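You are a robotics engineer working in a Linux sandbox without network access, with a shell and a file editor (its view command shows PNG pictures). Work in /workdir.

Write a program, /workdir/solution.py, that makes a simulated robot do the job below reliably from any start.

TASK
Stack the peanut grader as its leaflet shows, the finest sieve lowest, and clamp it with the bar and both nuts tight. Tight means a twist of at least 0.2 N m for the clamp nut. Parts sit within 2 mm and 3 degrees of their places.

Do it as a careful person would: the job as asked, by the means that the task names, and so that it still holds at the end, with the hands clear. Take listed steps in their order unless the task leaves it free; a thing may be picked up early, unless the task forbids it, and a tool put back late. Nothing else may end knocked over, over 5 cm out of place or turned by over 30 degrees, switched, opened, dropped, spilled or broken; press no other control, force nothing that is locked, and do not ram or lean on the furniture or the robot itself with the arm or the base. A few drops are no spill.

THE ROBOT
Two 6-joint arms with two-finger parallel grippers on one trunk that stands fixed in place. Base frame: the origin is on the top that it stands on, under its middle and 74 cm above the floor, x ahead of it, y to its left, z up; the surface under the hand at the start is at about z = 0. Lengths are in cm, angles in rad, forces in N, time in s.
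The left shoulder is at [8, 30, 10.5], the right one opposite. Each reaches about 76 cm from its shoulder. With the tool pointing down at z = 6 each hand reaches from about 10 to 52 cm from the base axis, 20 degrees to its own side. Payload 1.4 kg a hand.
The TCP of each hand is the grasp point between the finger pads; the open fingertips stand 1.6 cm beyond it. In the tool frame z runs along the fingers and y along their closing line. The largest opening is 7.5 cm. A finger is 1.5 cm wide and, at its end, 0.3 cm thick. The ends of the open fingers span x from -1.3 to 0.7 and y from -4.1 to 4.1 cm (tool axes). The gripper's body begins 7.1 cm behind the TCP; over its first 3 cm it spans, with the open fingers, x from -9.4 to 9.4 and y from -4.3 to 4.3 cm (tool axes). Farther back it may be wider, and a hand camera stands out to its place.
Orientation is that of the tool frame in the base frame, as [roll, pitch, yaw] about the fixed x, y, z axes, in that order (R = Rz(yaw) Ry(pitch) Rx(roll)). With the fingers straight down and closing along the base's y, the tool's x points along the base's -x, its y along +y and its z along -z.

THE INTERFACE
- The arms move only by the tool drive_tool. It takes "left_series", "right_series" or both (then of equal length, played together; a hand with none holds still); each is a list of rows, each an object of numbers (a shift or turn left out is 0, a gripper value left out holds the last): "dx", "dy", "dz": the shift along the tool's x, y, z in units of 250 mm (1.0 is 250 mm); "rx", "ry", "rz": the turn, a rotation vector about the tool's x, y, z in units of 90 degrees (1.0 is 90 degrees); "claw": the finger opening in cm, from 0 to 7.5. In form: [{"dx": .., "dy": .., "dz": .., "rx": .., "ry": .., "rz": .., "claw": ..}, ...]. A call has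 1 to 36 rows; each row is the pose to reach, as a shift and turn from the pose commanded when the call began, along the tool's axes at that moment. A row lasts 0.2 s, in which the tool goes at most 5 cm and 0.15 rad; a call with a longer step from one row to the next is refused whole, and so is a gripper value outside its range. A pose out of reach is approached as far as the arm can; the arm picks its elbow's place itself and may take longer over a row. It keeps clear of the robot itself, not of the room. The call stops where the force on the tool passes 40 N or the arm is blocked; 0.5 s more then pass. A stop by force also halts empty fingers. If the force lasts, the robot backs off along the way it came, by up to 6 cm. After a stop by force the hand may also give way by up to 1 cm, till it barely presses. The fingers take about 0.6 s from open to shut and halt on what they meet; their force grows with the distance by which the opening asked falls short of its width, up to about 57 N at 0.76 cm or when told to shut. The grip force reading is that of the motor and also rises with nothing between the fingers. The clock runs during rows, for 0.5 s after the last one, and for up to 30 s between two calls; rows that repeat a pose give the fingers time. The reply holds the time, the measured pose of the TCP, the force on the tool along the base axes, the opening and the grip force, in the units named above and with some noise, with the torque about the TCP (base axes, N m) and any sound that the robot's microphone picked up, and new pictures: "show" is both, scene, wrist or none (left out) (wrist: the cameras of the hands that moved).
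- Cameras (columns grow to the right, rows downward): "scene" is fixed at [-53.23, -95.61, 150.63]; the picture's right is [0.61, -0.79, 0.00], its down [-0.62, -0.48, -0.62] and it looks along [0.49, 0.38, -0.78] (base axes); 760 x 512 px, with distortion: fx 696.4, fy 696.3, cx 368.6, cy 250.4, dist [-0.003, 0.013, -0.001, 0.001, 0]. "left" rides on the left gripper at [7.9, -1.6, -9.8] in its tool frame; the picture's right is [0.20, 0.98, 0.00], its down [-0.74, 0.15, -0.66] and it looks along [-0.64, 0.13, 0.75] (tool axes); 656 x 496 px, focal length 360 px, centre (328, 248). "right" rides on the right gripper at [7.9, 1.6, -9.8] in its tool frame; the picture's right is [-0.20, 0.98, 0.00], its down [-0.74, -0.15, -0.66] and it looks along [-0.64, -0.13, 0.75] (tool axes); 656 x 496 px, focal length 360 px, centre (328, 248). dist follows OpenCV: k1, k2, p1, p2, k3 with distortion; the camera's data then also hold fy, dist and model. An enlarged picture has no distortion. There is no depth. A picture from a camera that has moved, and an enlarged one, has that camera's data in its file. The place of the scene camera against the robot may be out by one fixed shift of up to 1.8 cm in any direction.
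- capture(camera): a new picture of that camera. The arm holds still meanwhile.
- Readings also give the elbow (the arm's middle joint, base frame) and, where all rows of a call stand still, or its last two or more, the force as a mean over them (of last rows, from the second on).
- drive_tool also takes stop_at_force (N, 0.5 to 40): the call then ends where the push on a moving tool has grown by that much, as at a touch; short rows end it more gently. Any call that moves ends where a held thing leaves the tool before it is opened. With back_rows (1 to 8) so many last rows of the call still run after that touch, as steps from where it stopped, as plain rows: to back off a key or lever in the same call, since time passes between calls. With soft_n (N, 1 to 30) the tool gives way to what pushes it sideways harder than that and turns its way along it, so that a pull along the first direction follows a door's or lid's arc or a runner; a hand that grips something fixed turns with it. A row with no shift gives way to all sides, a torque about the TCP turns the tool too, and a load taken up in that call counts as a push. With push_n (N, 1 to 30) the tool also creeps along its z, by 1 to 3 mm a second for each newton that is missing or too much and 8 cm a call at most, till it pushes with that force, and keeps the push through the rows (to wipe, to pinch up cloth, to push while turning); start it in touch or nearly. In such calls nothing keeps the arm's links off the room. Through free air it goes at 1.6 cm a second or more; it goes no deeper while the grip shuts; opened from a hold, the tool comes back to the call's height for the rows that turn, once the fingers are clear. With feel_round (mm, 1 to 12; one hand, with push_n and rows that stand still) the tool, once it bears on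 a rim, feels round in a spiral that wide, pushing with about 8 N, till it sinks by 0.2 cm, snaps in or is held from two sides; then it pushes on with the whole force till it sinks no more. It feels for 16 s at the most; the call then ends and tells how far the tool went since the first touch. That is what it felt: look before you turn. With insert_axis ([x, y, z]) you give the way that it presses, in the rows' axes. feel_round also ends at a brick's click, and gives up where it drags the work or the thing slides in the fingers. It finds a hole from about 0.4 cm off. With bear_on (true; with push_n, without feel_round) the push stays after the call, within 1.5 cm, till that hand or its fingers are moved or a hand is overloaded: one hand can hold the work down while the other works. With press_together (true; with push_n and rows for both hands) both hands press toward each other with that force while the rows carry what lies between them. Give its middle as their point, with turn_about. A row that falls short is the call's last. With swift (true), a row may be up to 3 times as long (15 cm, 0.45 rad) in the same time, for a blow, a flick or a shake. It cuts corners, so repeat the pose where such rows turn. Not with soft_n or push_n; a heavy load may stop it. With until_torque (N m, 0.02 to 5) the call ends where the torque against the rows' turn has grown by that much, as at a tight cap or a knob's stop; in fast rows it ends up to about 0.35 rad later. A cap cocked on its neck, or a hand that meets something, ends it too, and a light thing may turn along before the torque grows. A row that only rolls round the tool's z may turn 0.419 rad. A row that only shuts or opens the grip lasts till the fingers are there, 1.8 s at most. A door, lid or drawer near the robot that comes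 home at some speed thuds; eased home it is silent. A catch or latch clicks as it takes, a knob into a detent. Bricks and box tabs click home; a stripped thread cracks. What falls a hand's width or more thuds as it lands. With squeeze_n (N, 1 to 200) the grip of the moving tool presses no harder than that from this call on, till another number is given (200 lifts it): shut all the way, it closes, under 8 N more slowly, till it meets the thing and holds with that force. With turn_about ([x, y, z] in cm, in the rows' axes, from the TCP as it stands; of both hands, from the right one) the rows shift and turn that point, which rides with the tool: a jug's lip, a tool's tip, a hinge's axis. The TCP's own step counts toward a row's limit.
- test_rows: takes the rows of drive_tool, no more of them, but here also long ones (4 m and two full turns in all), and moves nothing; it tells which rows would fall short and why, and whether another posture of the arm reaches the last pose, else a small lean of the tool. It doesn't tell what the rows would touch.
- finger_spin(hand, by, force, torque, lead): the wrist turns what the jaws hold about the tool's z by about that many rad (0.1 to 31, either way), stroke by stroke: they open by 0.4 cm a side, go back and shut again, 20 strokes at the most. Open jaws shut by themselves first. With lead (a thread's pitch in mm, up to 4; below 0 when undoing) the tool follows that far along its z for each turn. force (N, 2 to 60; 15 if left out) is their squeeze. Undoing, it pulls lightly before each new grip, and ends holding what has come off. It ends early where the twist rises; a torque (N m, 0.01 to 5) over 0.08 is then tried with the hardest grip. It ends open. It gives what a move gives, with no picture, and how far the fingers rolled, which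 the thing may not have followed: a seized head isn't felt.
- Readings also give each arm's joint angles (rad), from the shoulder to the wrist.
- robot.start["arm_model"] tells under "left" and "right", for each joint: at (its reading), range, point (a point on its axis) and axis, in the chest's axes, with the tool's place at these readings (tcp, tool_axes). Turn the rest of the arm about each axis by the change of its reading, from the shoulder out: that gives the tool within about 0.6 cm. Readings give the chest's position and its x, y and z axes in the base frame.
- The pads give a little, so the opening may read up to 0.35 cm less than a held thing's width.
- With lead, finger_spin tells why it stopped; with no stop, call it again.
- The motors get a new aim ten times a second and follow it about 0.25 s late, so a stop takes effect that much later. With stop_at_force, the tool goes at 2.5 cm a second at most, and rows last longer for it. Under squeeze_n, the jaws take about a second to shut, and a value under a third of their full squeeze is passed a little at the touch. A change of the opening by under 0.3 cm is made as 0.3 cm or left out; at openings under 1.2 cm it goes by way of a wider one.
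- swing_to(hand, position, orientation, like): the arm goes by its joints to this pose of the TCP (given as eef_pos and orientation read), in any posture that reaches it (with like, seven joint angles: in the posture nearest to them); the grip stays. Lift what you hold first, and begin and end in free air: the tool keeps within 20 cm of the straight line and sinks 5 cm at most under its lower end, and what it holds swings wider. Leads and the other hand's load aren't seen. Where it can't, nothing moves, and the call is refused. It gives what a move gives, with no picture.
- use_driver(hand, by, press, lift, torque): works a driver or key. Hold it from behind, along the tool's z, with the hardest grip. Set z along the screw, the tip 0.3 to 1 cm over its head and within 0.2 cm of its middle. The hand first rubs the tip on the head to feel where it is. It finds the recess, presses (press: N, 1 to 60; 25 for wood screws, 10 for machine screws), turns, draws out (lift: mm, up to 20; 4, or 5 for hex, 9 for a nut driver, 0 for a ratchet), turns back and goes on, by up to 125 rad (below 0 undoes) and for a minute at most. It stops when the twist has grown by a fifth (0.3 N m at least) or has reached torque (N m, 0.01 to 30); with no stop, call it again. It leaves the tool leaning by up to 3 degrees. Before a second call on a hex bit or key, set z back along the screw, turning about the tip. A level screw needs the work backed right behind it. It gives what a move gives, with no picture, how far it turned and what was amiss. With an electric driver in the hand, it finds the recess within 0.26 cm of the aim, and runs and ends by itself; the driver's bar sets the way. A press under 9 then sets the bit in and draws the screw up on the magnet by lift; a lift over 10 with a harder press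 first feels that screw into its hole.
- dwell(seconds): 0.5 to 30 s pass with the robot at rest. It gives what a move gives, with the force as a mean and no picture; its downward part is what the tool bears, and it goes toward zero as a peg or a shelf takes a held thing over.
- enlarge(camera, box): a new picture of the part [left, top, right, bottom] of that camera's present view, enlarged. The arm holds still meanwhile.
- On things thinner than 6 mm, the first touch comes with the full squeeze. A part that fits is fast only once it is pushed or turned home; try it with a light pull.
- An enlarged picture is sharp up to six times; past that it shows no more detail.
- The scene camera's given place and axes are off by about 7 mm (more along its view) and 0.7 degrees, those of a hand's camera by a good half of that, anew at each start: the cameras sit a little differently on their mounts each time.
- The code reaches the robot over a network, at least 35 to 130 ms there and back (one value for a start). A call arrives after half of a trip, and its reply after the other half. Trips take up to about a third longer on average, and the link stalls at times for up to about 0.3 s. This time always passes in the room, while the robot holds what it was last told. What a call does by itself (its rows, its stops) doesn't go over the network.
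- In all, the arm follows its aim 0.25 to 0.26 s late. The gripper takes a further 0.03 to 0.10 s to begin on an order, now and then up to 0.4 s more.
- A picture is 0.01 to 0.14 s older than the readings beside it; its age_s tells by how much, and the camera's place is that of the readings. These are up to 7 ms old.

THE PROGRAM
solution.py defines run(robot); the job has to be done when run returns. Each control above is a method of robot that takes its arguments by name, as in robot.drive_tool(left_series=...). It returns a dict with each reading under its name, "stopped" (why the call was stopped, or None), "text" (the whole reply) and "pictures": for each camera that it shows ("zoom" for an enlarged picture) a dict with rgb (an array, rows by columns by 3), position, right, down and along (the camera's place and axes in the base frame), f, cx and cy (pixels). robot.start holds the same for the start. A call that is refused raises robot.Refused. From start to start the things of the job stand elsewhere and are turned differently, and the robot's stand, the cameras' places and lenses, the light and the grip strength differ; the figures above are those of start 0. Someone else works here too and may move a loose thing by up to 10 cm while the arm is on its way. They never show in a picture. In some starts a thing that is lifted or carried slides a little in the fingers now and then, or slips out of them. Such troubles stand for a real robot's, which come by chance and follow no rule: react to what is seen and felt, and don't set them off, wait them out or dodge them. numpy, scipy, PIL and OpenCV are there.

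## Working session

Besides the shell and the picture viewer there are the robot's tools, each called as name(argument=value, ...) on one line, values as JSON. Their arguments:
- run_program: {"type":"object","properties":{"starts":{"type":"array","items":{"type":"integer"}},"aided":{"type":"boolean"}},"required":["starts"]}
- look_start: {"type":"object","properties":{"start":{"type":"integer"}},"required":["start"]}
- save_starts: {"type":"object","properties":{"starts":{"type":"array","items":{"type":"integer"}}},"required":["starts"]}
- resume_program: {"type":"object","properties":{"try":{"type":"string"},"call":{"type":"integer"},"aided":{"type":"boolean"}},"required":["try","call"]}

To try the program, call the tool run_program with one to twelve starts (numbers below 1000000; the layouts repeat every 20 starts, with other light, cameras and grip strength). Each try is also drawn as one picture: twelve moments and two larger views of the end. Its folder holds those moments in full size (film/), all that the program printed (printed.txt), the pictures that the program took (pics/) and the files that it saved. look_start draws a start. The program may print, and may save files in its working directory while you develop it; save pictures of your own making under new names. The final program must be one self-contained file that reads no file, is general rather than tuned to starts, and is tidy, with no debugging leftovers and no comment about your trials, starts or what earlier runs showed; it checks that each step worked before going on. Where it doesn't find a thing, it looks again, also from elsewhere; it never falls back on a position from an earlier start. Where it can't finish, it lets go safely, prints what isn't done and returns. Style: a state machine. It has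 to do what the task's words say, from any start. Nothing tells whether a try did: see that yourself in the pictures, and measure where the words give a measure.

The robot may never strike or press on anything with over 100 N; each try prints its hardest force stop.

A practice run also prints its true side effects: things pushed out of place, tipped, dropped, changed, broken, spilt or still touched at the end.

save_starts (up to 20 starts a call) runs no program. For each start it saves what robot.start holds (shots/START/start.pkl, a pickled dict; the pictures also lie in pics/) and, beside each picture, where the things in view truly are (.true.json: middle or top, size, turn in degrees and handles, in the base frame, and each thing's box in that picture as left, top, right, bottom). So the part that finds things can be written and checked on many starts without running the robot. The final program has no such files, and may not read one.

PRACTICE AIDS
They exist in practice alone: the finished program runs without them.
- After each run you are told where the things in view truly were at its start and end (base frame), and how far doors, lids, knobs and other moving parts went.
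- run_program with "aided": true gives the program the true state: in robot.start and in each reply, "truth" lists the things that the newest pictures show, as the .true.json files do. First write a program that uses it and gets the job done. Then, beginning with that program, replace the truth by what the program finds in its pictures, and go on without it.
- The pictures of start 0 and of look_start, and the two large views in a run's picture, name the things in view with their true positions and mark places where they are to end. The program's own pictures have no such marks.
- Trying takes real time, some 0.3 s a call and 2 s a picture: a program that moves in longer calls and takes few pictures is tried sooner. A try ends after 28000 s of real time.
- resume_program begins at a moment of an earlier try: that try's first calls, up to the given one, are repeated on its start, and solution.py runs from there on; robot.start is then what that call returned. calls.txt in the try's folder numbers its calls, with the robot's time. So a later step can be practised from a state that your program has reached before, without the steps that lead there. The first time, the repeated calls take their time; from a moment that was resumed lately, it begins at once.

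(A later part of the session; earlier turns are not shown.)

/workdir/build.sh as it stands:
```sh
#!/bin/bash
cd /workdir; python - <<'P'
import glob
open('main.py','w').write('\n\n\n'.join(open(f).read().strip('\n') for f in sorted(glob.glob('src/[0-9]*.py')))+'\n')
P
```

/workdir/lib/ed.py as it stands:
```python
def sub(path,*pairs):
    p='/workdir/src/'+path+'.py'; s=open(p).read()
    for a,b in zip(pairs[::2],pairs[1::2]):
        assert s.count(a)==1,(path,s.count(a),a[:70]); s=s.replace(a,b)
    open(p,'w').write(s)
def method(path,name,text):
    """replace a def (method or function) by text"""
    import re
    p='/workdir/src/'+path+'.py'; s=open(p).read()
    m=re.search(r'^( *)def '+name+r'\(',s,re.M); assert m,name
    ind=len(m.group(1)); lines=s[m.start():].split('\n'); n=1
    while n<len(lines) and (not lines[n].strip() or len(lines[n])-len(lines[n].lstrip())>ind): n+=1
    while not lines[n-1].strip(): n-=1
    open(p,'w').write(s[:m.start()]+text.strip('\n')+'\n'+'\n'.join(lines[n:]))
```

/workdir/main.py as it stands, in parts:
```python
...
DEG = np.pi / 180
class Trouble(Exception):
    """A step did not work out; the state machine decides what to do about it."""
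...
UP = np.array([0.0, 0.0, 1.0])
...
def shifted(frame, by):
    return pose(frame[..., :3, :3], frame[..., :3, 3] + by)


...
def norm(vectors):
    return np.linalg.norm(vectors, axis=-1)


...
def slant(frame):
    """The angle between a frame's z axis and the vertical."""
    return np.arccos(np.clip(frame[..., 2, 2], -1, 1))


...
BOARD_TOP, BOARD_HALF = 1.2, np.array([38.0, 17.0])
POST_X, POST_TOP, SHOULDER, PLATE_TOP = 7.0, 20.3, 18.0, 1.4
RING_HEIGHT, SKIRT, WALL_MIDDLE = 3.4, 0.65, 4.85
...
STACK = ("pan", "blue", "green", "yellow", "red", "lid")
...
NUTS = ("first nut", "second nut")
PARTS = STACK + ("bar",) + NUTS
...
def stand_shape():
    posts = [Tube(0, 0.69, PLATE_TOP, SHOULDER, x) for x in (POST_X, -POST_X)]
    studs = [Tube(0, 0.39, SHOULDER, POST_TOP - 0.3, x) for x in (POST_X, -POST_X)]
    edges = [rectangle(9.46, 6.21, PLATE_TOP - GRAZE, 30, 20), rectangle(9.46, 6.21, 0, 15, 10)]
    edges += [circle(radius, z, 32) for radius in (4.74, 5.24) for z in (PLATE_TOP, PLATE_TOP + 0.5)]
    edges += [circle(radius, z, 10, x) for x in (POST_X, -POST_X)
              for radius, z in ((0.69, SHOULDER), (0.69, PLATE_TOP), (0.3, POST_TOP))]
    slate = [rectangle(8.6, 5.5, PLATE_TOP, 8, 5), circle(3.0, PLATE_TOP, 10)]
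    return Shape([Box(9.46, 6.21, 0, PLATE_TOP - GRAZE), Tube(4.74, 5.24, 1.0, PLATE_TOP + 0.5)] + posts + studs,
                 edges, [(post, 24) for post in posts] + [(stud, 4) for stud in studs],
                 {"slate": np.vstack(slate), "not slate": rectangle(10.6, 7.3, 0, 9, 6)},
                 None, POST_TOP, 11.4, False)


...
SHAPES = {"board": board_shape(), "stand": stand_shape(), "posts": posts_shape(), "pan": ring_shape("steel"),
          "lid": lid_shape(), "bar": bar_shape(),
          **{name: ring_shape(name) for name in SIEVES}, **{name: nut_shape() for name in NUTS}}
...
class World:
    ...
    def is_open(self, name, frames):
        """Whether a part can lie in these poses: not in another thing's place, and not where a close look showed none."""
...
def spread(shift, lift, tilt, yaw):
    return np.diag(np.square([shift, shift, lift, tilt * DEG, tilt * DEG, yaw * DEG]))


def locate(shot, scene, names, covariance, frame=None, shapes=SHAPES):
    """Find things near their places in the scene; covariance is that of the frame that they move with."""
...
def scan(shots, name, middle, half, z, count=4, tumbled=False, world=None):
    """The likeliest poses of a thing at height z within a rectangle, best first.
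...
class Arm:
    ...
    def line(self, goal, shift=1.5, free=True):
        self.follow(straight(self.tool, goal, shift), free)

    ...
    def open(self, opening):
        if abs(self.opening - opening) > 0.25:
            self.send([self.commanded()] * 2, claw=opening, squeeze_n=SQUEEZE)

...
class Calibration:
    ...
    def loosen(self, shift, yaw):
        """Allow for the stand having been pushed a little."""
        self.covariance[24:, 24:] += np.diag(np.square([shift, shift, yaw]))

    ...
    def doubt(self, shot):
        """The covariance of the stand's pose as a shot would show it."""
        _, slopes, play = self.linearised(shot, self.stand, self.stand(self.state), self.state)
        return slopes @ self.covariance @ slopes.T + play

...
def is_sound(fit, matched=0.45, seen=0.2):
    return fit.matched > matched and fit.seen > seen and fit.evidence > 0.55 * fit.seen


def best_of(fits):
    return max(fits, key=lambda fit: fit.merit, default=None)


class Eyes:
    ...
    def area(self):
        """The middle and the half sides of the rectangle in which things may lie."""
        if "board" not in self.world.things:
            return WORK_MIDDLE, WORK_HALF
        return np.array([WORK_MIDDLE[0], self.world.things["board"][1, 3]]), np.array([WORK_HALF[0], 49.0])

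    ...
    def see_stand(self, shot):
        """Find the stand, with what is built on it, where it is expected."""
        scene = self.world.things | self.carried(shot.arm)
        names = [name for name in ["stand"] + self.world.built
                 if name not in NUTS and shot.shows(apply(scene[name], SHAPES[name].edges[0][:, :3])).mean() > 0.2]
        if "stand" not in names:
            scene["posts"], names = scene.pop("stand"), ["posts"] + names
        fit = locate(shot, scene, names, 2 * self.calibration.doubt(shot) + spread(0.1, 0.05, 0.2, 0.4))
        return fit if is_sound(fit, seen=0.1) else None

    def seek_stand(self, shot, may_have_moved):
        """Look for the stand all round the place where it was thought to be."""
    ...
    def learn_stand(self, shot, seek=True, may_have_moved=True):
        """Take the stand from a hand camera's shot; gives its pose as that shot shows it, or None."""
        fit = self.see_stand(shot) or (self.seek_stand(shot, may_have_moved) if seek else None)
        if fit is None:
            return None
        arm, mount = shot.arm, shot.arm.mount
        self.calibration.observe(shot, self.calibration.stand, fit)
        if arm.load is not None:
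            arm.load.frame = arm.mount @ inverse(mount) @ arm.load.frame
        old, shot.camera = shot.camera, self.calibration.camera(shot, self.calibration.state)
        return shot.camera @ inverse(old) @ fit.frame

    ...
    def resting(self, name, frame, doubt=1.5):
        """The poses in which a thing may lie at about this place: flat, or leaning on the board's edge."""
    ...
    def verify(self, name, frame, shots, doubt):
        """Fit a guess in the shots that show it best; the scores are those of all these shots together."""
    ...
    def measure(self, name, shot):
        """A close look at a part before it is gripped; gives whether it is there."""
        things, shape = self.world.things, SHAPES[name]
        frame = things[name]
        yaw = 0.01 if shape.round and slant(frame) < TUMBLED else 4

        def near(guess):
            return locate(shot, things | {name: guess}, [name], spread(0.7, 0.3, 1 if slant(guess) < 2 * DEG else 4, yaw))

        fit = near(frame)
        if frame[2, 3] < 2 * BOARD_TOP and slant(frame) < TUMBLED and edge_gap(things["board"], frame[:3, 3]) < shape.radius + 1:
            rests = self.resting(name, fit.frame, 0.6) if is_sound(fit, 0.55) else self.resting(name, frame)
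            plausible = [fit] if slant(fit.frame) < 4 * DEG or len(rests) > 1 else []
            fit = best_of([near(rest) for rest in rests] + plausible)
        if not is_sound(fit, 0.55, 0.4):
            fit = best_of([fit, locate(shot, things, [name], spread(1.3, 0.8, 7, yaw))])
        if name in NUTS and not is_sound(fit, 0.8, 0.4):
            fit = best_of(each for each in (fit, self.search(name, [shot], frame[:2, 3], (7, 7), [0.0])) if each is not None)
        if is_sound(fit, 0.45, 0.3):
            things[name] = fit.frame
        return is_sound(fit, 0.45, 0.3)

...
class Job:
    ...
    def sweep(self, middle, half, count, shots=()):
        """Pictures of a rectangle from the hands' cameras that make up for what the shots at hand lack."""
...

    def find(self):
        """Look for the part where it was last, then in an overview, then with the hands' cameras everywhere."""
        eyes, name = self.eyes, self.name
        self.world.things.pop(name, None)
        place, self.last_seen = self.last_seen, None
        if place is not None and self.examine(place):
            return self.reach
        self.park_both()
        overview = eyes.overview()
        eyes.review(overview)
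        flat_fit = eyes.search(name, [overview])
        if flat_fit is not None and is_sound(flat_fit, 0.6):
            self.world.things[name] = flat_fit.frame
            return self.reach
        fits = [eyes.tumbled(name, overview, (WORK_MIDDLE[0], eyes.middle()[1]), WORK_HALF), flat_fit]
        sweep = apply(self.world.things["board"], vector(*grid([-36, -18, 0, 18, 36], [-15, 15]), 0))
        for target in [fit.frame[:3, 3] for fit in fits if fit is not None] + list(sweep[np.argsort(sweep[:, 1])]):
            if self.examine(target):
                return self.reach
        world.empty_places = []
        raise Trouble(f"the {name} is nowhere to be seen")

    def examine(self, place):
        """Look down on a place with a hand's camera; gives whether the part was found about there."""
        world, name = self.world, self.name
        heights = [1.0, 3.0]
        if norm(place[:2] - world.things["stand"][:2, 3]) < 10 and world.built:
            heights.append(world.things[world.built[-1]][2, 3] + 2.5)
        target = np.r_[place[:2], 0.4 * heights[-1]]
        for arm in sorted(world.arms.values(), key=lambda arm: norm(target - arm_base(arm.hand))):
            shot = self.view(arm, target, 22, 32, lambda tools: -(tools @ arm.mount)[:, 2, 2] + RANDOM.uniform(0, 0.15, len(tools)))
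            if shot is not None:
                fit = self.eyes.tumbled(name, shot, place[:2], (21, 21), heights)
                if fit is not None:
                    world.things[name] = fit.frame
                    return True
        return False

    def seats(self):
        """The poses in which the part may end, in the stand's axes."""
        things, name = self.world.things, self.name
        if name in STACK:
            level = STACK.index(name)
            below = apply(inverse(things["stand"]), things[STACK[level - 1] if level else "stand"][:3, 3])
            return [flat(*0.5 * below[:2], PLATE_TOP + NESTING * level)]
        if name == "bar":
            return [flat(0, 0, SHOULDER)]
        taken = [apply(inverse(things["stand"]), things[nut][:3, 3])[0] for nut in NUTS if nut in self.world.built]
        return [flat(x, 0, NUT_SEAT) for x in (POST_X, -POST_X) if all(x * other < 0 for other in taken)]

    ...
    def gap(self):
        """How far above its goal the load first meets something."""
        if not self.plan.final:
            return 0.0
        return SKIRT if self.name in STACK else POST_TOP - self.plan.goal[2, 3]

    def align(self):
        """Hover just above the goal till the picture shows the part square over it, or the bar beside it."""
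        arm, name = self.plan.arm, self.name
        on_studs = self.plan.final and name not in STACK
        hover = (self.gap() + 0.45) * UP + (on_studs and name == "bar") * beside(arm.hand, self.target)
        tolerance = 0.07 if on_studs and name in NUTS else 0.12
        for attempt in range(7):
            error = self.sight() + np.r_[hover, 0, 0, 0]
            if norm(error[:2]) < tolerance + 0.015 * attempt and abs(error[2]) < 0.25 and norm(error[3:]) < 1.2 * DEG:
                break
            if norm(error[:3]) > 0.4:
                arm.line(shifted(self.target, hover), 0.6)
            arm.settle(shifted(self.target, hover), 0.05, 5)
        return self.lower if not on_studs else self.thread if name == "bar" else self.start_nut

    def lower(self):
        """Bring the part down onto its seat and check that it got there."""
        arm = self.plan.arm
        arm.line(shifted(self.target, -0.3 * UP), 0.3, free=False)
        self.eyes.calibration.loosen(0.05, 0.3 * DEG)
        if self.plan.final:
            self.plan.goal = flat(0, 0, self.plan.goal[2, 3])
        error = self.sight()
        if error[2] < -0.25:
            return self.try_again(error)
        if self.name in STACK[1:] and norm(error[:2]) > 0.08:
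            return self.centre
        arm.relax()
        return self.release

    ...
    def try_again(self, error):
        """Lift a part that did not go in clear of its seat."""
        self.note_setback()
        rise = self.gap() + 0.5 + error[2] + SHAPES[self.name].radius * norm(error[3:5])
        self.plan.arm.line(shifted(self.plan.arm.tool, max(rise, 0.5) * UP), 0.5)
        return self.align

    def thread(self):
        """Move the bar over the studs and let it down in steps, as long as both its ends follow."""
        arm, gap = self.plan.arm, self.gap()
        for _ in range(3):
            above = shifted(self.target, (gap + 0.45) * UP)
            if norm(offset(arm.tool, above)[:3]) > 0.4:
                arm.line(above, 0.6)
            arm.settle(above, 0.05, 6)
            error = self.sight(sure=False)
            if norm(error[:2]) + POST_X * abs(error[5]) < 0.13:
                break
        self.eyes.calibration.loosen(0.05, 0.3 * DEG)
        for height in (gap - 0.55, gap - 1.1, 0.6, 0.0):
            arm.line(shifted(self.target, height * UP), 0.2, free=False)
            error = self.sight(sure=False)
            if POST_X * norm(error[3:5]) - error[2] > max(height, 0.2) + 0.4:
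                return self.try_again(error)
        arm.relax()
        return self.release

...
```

```bash
cd /workdir; PYTHONPATH=lib python - <<'P'
from ed import *
method('70_eyes','search','''
    def search(self, name, shots, middle, half, heights=None):
        """The best fit of a loose part that lies flat, or in any way at one of some heights; or None."""
        shape = SHAPES[name]
        if heights is None:
            guesses = [(frame, spread(0.2 + 0.1 * shape.radius, 0.2, 1 + 3 * (slant(frame) > 0), 0.01 if shape.round else 4))
                       for guess in scan(shots, name, middle, half, 0.0, 6, world=self.world) for frame in self.resting(name, guess)]
        else:
            guesses = [(frame, spread(0.2 * shape.radius, 0.2 * shape.radius, 10, 10))
                       for z in heights for frame in scan(shots, name, middle, half, z, 10, True, self.world)]
        fits = [self.verify(name, frame, shots, doubt) for frame, doubt in guesses]
        self.debug = fits
        fits = [fit for fit in fits if is_sound(fit, 0.5, 0.3) and fit.evidence > 1.05 * fit.seen and self.world.is_open(name, fit.frame)]
        return max(fits, key=lambda fit: fit.merit / (fit.seen + 0.3), default=None)
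''')
method('70_eyes','spot','''
    def spot(self, name, shots, middle, half, heights=(0.0,)):
        """Search shots for a loose part and note its place; gives whether it was found."""
        self.world.things.pop(name, None)
        fit = self.search(name, shots, middle, half)
        if fit is None or name in NUTS and fit.matched < 0.68:
            fit = best_of([fit, self.search(name, shots, middle, half, heights)])
        if fit is not None:
            self.world.things[name] = fit.frame
        return fit is not None
''')
sub('70_eyes','''    return max(fits, key=lambda fit: fit.merit, default=None)''','''    return max((fit for fit in fits if fit is not None), key=lambda fit: fit.merit, default=None)''',
'''best_of(each for each in (fit, self.search(name, [shot], frame[:2, 3], (7, 7), [0.0])) if each is not None)''','''best_of([fit, self.search(name, [shot], frame[:2, 3], (7, 7), [0.0])])''',
'''        fit = locate(shot, scene, names, 2 * self.calibration.doubt(shot) + spread(0.1, 0.05, 0.2, 0.4))
        return fit if is_sound(fit, seen=0.1) else None
''','''        return locate(shot, scene, names, 2 * self.calibration.doubt(shot) + spread(0.1, 0.05, 0.2, 0.4))
''','''Find the stand, with what is built on it, where it is expected.''','''Fit the stand, with what is built on it, where it is expected.''',
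'''        fit = self.see_stand(shot) or (self.seek_stand(shot, may_have_moved) if seek else None)
''','''        fit = self.see_stand(shot)
        if not is_sound(fit, seen=0.1):
            fit = self.seek_stand(shot, may_have_moved) if seek or fit.seen > 0.35 else None
''')
method('80_job','find','''
    def find(self):
        """Look for the part round the place where it was last, then everywhere."""
        world, eyes, name = self.world, self.eyes, self.name
        world.things.pop(name, None)
        areas = [(*eyes.area(), 10)]
        if self.last_seen is not None:
            areas.insert(0, (self.last_seen[:2], (14, 14), 3))
        self.last_seen, shots = None, []
        heights = {0.0, 2.0} | {round(world.things[top][2, 3]) + 1.0 for top in world.built[-1:]}
        for middle, half, count in areas:
            shots += self.sweep(middle, half, count, shots)
            for other in PARTS:
                if other not in world.things and other != name:
                    eyes.spot(other, shots, middle, half)
            if eyes.spot(name, shots, middle, half, heights):
                return self.reach
        world.empty_places = []
        raise Trouble(f"the {name} is nowhere to be seen")
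''')
s=open('src/80_job.py').read()
a=s.index("    def examine("); b=s.index("    def seats(")
s=s[:a]+s[b:]; open('src/80_job.py','w').write(s)
sub('80_job','''        return SKIRT if self.name in STACK else POST_TOP - self.plan.goal[2, 3]
''','''        return COLLAR if self.name == "pan" else SKIRT if self.name in STACK else POST_TOP - self.plan.goal[2, 3]
''','''        arm.line(shifted(self.target, -0.3 * UP), 0.3, free=False)
        self.eyes.calibration.loosen(0.05, 0.3 * DEG)
        if self.plan.final:''','''        arm.line(shifted(self.target, -0.35 * UP), 0.3, free=False)
        self.eyes.calibration.loosen(0.05, 0.3 * DEG)
        if self.plan.final:''','''        if error[2] < -0.25:
            return self.try_again(error)
''','''        if self.standing(error) > max(0.3, self.gap() - 0.12):
            return self.try_again(error)
''','''        rise = self.gap() + 0.5 + error[2] + SHAPES[self.name].radius * norm(error[3:5])
        self.plan.arm.line(shifted(self.plan.arm.tool, max(rise, 0.5) * UP), 0.5)
''','''        rise = self.gap() + 0.9 + error[2] + SHAPES[self.name].radius * norm(error[3:5])
        self.plan.arm.line(shifted(self.plan.arm.tool, max(rise, 0.9) * UP), 0.5)
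''','''    def align(self):''','''    def standing(self, error):
        """How far above its goal the load's highest side stands, given the step that would take it there."""
        return min(SHAPES[self.name].radius, POST_X) * norm(error[3:5]) - error[2]

    def align(self):''','''            if POST_X * norm(error[3:5]) - error[2] > max(height, 0.2) + 0.4:''','''            if self.standing(error) > max(height, 0.2) + 0.4:''')
sub('20_shapes','POST_X, POST_TOP, SHOULDER, PLATE_TOP = 7.0, 20.3, 18.0, 1.4','POST_X, POST_TOP, SHOULDER, PLATE_TOP, COLLAR = 7.0, 20.3, 18.0, 1.4, 0.5','for z in (PLATE_TOP, PLATE_TOP + 0.5)]','for z in (PLATE_TOP, PLATE_TOP + COLLAR)]','1.0, PLATE_TOP + 0.5)]','1.0, PLATE_TOP + COLLAR)]')
P
./build.sh; python -m pyflakes main.py 2>/dev/null | head; grep -n "def view" -A10 main.py | head -30
```

```text
825:def view_poses(world, arm, target, nearest, farthest, opening):
826-    """Tool poses with room to spare from which the hand's camera has a point in view below the fingers."""
827-    count = 1500
828-    radial = bearing(target - arm_base(arm.hand))
829-    rot = leaning(radial + RANDOM.uniform(-1.6, 1.6, count), RANDOM.uniform(-10, 50, count) * DEG,
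830-                  RANDOM.uniform(-0.3, 0.3, count))
831-    rays = vector(RANDOM.uniform(-0.25, 0.25, count), RANDOM.uniform(-0.38, -0.15, count), 1)
832-    within = apply(arm.mount, rays * RANDOM.uniform(nearest, farthest, (count, 1)))
833-    tools = pose(rot, target - (rot @ within[..., None])[..., 0])
834-    return tools[(world.clearance(arm, tools, opening) > 3.5) & (tools[:, 2, 3] > 9)]
835-
--
1727:    def view(self, arm, target, nearest, farthest, merit):
1728-        """Take a picture of a point from the pose that merit likes best; None if the arm can't see it."""
1729-        self.make_way(arm)
1730-        tools = view_poses(self.world, arm, target, nearest, farthest, arm.opening)
1731-        if len(tools) == 0:
1732-            return None
1733-        self.travel(arm, tools[np.argmax(merit(tools))], 3.0)
1734-        return self.eyes.without_robot(arm.look())
1735-
1736-    def sweep(self, middle, half, count, shots=()):
1737-        """Pictures of a rectangle from the hands' cameras that make up for what the shots at hand lack."""
```

```bash
cd /workdir; ls; cat build.sh; wc -l src/* lib/*; cat solution.py; cat lib/dev.py
```

```text
__pycache__
build.sh
lib
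main.py
pics
runs
shots
solution.py
src
src_bak_028
start0
view
#!/bin/bash
cd /workdir; python - <<'P'
import glob
open('main.py','w').write('\n\n\n'.join(open(f).read().strip('\n') for f in sorted(glob.glob('src/[0-9]*.py')))+'\n')
P
      17 src/00_head.py
     203 src/10_geometry.py
     202 src/20_shapes.py
     159 src/30_world.py
     284 src/40_plans.py
     309 src/50_vision.py
     192 src/60_arm.py
     271 src/70_eyes.py
     554 src/80_job.py
       2 src/90_run.py
     251 lib/008_start19.pkl
     240 lib/008_start4.pkl
       0 lib/__pycache__
   24780 lib/ba.pkl
      66 lib/ba.py
   24780 lib/ba2.pkl
      28 lib/ba2.py
      32 lib/ba3.py
      21 lib/ba4.py
      19 lib/cal.py
     144 lib/dev.py
      12 lib/dv.py
      14 lib/ed.py
     100 lib/ex.py
      41 lib/feas.py
      13 lib/feas2.py
      18 lib/feas3.py
      11 lib/fing.py
      20 lib/fing2.py
      39 lib/fing3.py
      34 lib/hyst.py
      65 lib/kin.py
       6 lib/lay.py
       3 lib/lg.sh
      14 lib/look_opt.py
       2 lib/mem.sh
      14 lib/off.py
       6 lib/show.py
      21 lib/stock.py
      14 lib/stock2.py
      12 lib/stock3.py
      12 lib/stock4.py
      15 lib/t_scene.py
      21 lib/unwrap.py
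      33 lib/vf.py
      82 lib/vis0.py
      12 lib/vw.py
   53188 total
import sys; sys.path.insert(0,'/workdir/lib')
from dev import *
def run(robot): stock_dump(); drive(robot,lambda job,name: name in('choose',) or job.troubles>2)
import sys,time,pickle,copy,traceback; sys.path.insert(0,'/workdir'); sys.path.insert(0,'/workdir/lib')
import main as m; from main import *
from feas import from_truth
np.set_printoptions(precision=2,suppress=True,linewidth=200)
STD=('t:','stops so far','left_','right_','chest','head pan','right joints allow','left joints allow')
LOG=None
def log(*a):
    global LOG
    if LOG is None: LOG=open('log.txt','w')
    print(*a,file=LOG,flush=True)
class Tap:
    def __init__(s,robot): s.r=robot; s.n=0; s.start=robot.start; s.Refused=robot.Refused; s.truth=robot.start.get('truth'); s.t=0
    def __getattr__(s,k):
        f=getattr(s.r,k)
        def g(**a):
            r=f(**a); s.n+=1; x=[l for l in r['text'].split('\n') if not l.startswith(STD) and l.strip() and 'picture' not in l]; s.truth=r.pop('truth',None) or s.truth; s.t=r.get('t',s.t)
            if k not in('capture','enlarge') and (x or r['stopped']): log(f'      [{s.n} {k}]',r['stopped'],' | '.join(x)[:300])
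            return r
        return g
SHOTS=[]
def extra(shot):
    a=getattr(shot,'arm',None)
    return a and dict(command=None if a.command is None else joints_for(a.hand,a.command),reply={k:v for k,v in a.reply.items() if k.startswith(a.hand)},mount=a.mount,given=a.given_mount,offsets=a.offsets,load=a.load and (a.load.name,a.load.frame))
def install(tap):
    init=Shot.__init__
    def shot_init(s,p,c,g):
        init(s,p,c,g); s.id=len(SHOTS); s.call=tap.n; s.truth=tap.truth; SHOTS.append(None)
    Shot.__init__=shot_init
    loc=m.locate
    def locate_(shot,scene,names,cov,frame=None,shapes=SHAPES):
        f=loc(shot,scene,names,cov,frame,shapes); f.shot=shot.id
        if SHOTS[shot.id] is None:
            SHOTS[shot.id]=1; pickle.dump(dict(jpg=cv2.imencode('.png',shot.rgb)[1],f=shot.focal,c=shot.centre+.5,gains=shot.gains,free=np.packbits(shot.free),hand=getattr(getattr(shot,'arm',None),'hand','scene'),truth=shot.truth,call=shot.call,joints=getattr(shot,'joints',None),extra=extra(shot)),open(f's{shot.id}.pkl','wb'))
        pickle.dump((shot.id,shot.camera,dict(scene),list(names),cov,frame,None if shapes is SHAPES else shapes,copy.copy(f)),open('fits.pkl','ab')); locate_.n+=1
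        log(f'        fit {locate_.n-1} s{shot.id} {names[0]}{"+" if len(names)>1 else ""} ev {f.evidence:.2f} m {f.matched:.2f} seen {f.seen:.2f} step {f.step[:3]} {f.step[3:]/DEG}')
        return f
    locate_.n=0; m.locate=locate_
def errors(job,tap,names=None):
    if not tap.truth: return ''
    L=from_truth(tap.start['truth'])|from_truth(tap.truth) if not job.world.built else from_truth(tap.truth); out=[]
    L|={k:v for k,v in from_truth(tap.start['truth']).items() if k in NUTS and not job.world.built}
    for n,T in job.world.things.items():
        if names and n not in names: continue
        c=[L[k] for k in (NUTS if n in NUTS else [n]) if k in L]
        if c:
            e=min((T[:3,3]-x[:3,3] for x in c),key=norm); out.append(f'{n} {e}')
    return ' '.join(out)
def true_rel(tap,name):
    """true pose of a part in the true stand's axes"""
    if not tap.truth: return ''
    L=from_truth(tap.truth)
    c=[k for k in (NUTS if name in NUTS else [name]) if k in L]
    if 'stand' in L: tap.stand=L['stand']
    if not c or not hasattr(tap,'stand'): return ''
    k=max(c,key=lambda k:L[k][2,3]); return f'TRUE {apply(inverse(tap.stand),L[k][:3,3])} tilt {slant(L[k])/DEG:.0f}'
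def snapshot(job):
    w=job.world
    return dict(things=dict(w.things),built=list(w.built),state=job.eyes.calibration.state.copy(),cov=job.eyes.calibration.covariance.copy(),scene=job.eyes.scene_camera,sg=job.eyes.scene_gains,
      arms={h:dict(lag=a.lag.copy(),command=a.command,load=a.load,gains=a.gains,given_mount=a.given_mount) for h,a in w.arms.items()},tight=list(job.tight),name=job.name,pictures={k:dict(p,rgb=p['rgb'] if k=='scene' else p['rgb'][::8,::8]) for k,p in job.robot.start['pictures'].items()})
MOVES=[]; T0=time.time()
def instrument(tap,stop=None):
    def wrapm(cls,n,post):
        f=getattr(cls,n)
        def g(s,*a,**k):
            r=f(s,*a,**k); post(s,r,*a); return r
        g.__name__=n; setattr(cls,n,g)
    wrapm(Job,'sight',lambda s,r:log(f'    sight [{tap.n}] {r[:3]} {r[3:]/DEG} load {s.plan.arm.load.frame[:3,3]} F {s.plan.arm.reply[s.plan.arm.hand+"_wrist_force"]} {true_rel(tap,s.name)}'))
    wrapm(Eyes,'placed',lambda s,r,n,*a:log(f'    placed [{tap.n}] {n}',None if r is None else f'{r[:3,3]} tilt {slant(r)/DEG:.1f}',true_rel(tap,n)))
    wrapm(Arm,'shut',lambda s,r,*a:log(f'    shut [{tap.n}] {s.opening}'))
    pt=m.plan_transfer
    def pt_(*a,f=pt):
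        p=f(*a); log(f'    plan {p.name} {p.arm.hand} lean {p.lean/DEG:.0f} side {p.side} pick {p.heading/DEG:.0f} place {to_params(p.goal@p.hold)[3:5]/DEG} final {p.final} goal {p.goal[:3,3]} slant {slant(p.goal)/DEG:.0f}'); return p
    m.plan_transfer=pt_; pr=m.plan_righting; m.plan_righting=lambda *a:pt_(*a,f=pr)
    bs=m.best_stroke
    def bs_(*a):
        r=bs(*a); log(f'    stroke {r.arm.hand} lean {r.lean/DEG:.0f} {r.first/DEG:.0f}..{r.last/DEG:.0f} merit {r.merit:.1f}'); return r
    m.best_stroke=bs_
    ro=World.route
    def ro_(s,arm,goal,want):
        try: return ro(s,arm,goal,want)
        except Trouble:
            pickle.dump((s.things,s.built,{h:(a.tool,a.offsets,a.mount,a.opening,a.load) for h,a in s.arms.items()},arm.hand,goal,want),open(f'route{tap.n}.pkl','wb')); raise
    World.route=ro_
    fo=Arm.follow
    def fo_(s,t,free=True):
        fo(s,t,free)
        if not free and len(t)<=3 and s.opening<2.9 and s.load is None: log(f'    piece [{tap.n}] twist {s.twist} F {s.reply[s.hand+"_wrist_force"]} grip {s.reply[s.hand+"_grasp_force"]} lag {offset(s.tool,t[-1])[:3]} {offset(s.tool,t[-1])[5]/DEG:.1f}')
    Arm.follow=fo_
    rl=Arm.relax
    def rl_(s):
        log(f'    relax [{tap.n}] twist {s.twist} F {s.reply[s.hand+"_wrist_force"]} grip {s.reply[s.hand+"_grasp_force"]}'); rl(s)
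    Arm.relax=rl_
    wrapm(Job,'take_nut',lambda s,r:log(f'    idle {s.spin.idles} drift {s.spin.drift}'))
    sd=Arm.send; se=Arm.settle
    def sd_(s,c,*a,**k):
        q0=s.joints; sd(s,c,*a,**k); MOVES.append((tap.n,s.hand,q0,joints_for(s.hand,np.asarray(c)),s.joints,getattr(s,'aim',None)))
    def se_(s,goal,*a):
        s.aim=joints_for(s.hand,goal)-s.offsets; n=tap.n; e0=offset(s.tool,goal); se(s,goal,*a); s.aim=None; e=offset(s.tool,goal)
        log(f'        settle {tap.n-n} calls {e0[:3]} -> {e[:3]} {e[3:]/DEG}')
    Arm.send=sd_; Arm.settle=se_
def drive(robot,stop=lambda job,name:False,resume=None):
    tap=Tap(robot)
    if resume: tap.start=dict(robot.start,pictures=pickle.load(open(resume,'rb')).get('pictures') or pickle.load(open('/workdir/shots/19/start.pkl','rb'))['pictures'])
    install(tap); instrument(tap); job=Job(tap); st=job.lift_hands; seq=[]
    if resume:
        S=pickle.load(open(resume,'rb')); w=job.world; w.things=S['things']; w.built=S['built']; job.tight=S['tight']; c=job.eyes.calibration; c.state=S['state']; c.covariance=S['cov']
        job.eyes.scene_camera=S['scene']; job.calibrated=True; job.eyes.scene_gains=S['sg']
        for h,a in w.arms.items(): a.__dict__.update(S['arms'][h])
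        for n in ['stand']+w.built:
            T=w.things[n]; w.things[n]=flat(*T[:2,3],BOARD_TOP+PLATE_TOP+NESTING*STACK.index(n) if n in STACK else T[2,3],bearing(T[:3,0]))
        c.publish(); st=job.choose
    try:
      while st is not None:
        nm=st.__name__
        if nm=='choose': pickle.dump(snapshot(job),open(f'snap{tap.n}.pkl','wb'))
        if stop(job,nm): break
        log(f'{nm} {job.name} [{tap.n}] t={tap.t:.0f} cpu={time.process_time():.0f} real={time.time()-T0:.0f}'); seq.append((nm,job.name))
        try: st=st()
        except (Trouble,tap.Refused) as e:
            log('  TROUBLE',e); print(f'[{tap.n}] {nm}: {e}'); job.trouble,st=e,job.recover
        if nm in('take_stock','survey'): log('  ',errors(job,tap,None if nm=='take_stock' else ['stand','board']),'MISSING',[n for n in PARTS if n not in job.world.things])
    except Exception: traceback.print_exc(file=sys.stdout); log(traceback.format_exc())
    pickle.dump(MOVES,open('moves.pkl','wb'))
    if tap.truth:
        tap.capture(camera='scene'); L=from_truth(tap.truth)
        if 'stand' in L: print('END',' '.join(f"{n[:3]} {apply(inverse(L['stand']),L[n][:3,3])+[0,0,.05]}" for n in PARTS if n in L))
    print('built',len(job.world.built),'tight',len(job.tight),'setbacks',job.setbacks,'calls',tap.n,'t',tap.t,f'cpu {time.process_time():.0f}')
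    return job
def quick_nuts():
    tn=Job.turn_nut
    def turn_nut(s):
        if s.spin.count<2: return tn(s)
        arm=s.spin.stroke.arm; s.see_nut(arm); s.tight.append(s.name); arm.line(shifted(arm.tool,2.5*UP)); return s.choose
    Job.turn_nut=turn_nut
def pack(sh): return dict(png=cv2.imencode('.png',sh.rgb)[1],f=sh.focal,c=sh.centre+.5,gains=sh.gains,free=np.packbits(sh.free),camera=sh.camera,hand=getattr(sh.arm,'hand','scene'))
def stock_dump():
    """stop after take_stock and save all that it works on"""
    sp=Eyes.spot; keep={}
    def spot(s,name,shots,*a):
        if not keep:
            s.robot.capture(camera='scene'); keep['x']=1
            pickle.dump(dict(shots=[pack(x) for x in shots],small=pack(s.overview(1)),things=dict(s.world.things),truth=s.robot.truth,arms={h:(a.tool,a.offsets,a.mount) for h,a in s.world.arms.items()}),open('stock.pkl','wb'))
        return sp(s,name,shots,*a)
    Eyes.spot=spotwc: lib/__pycache__: Is a directory
```

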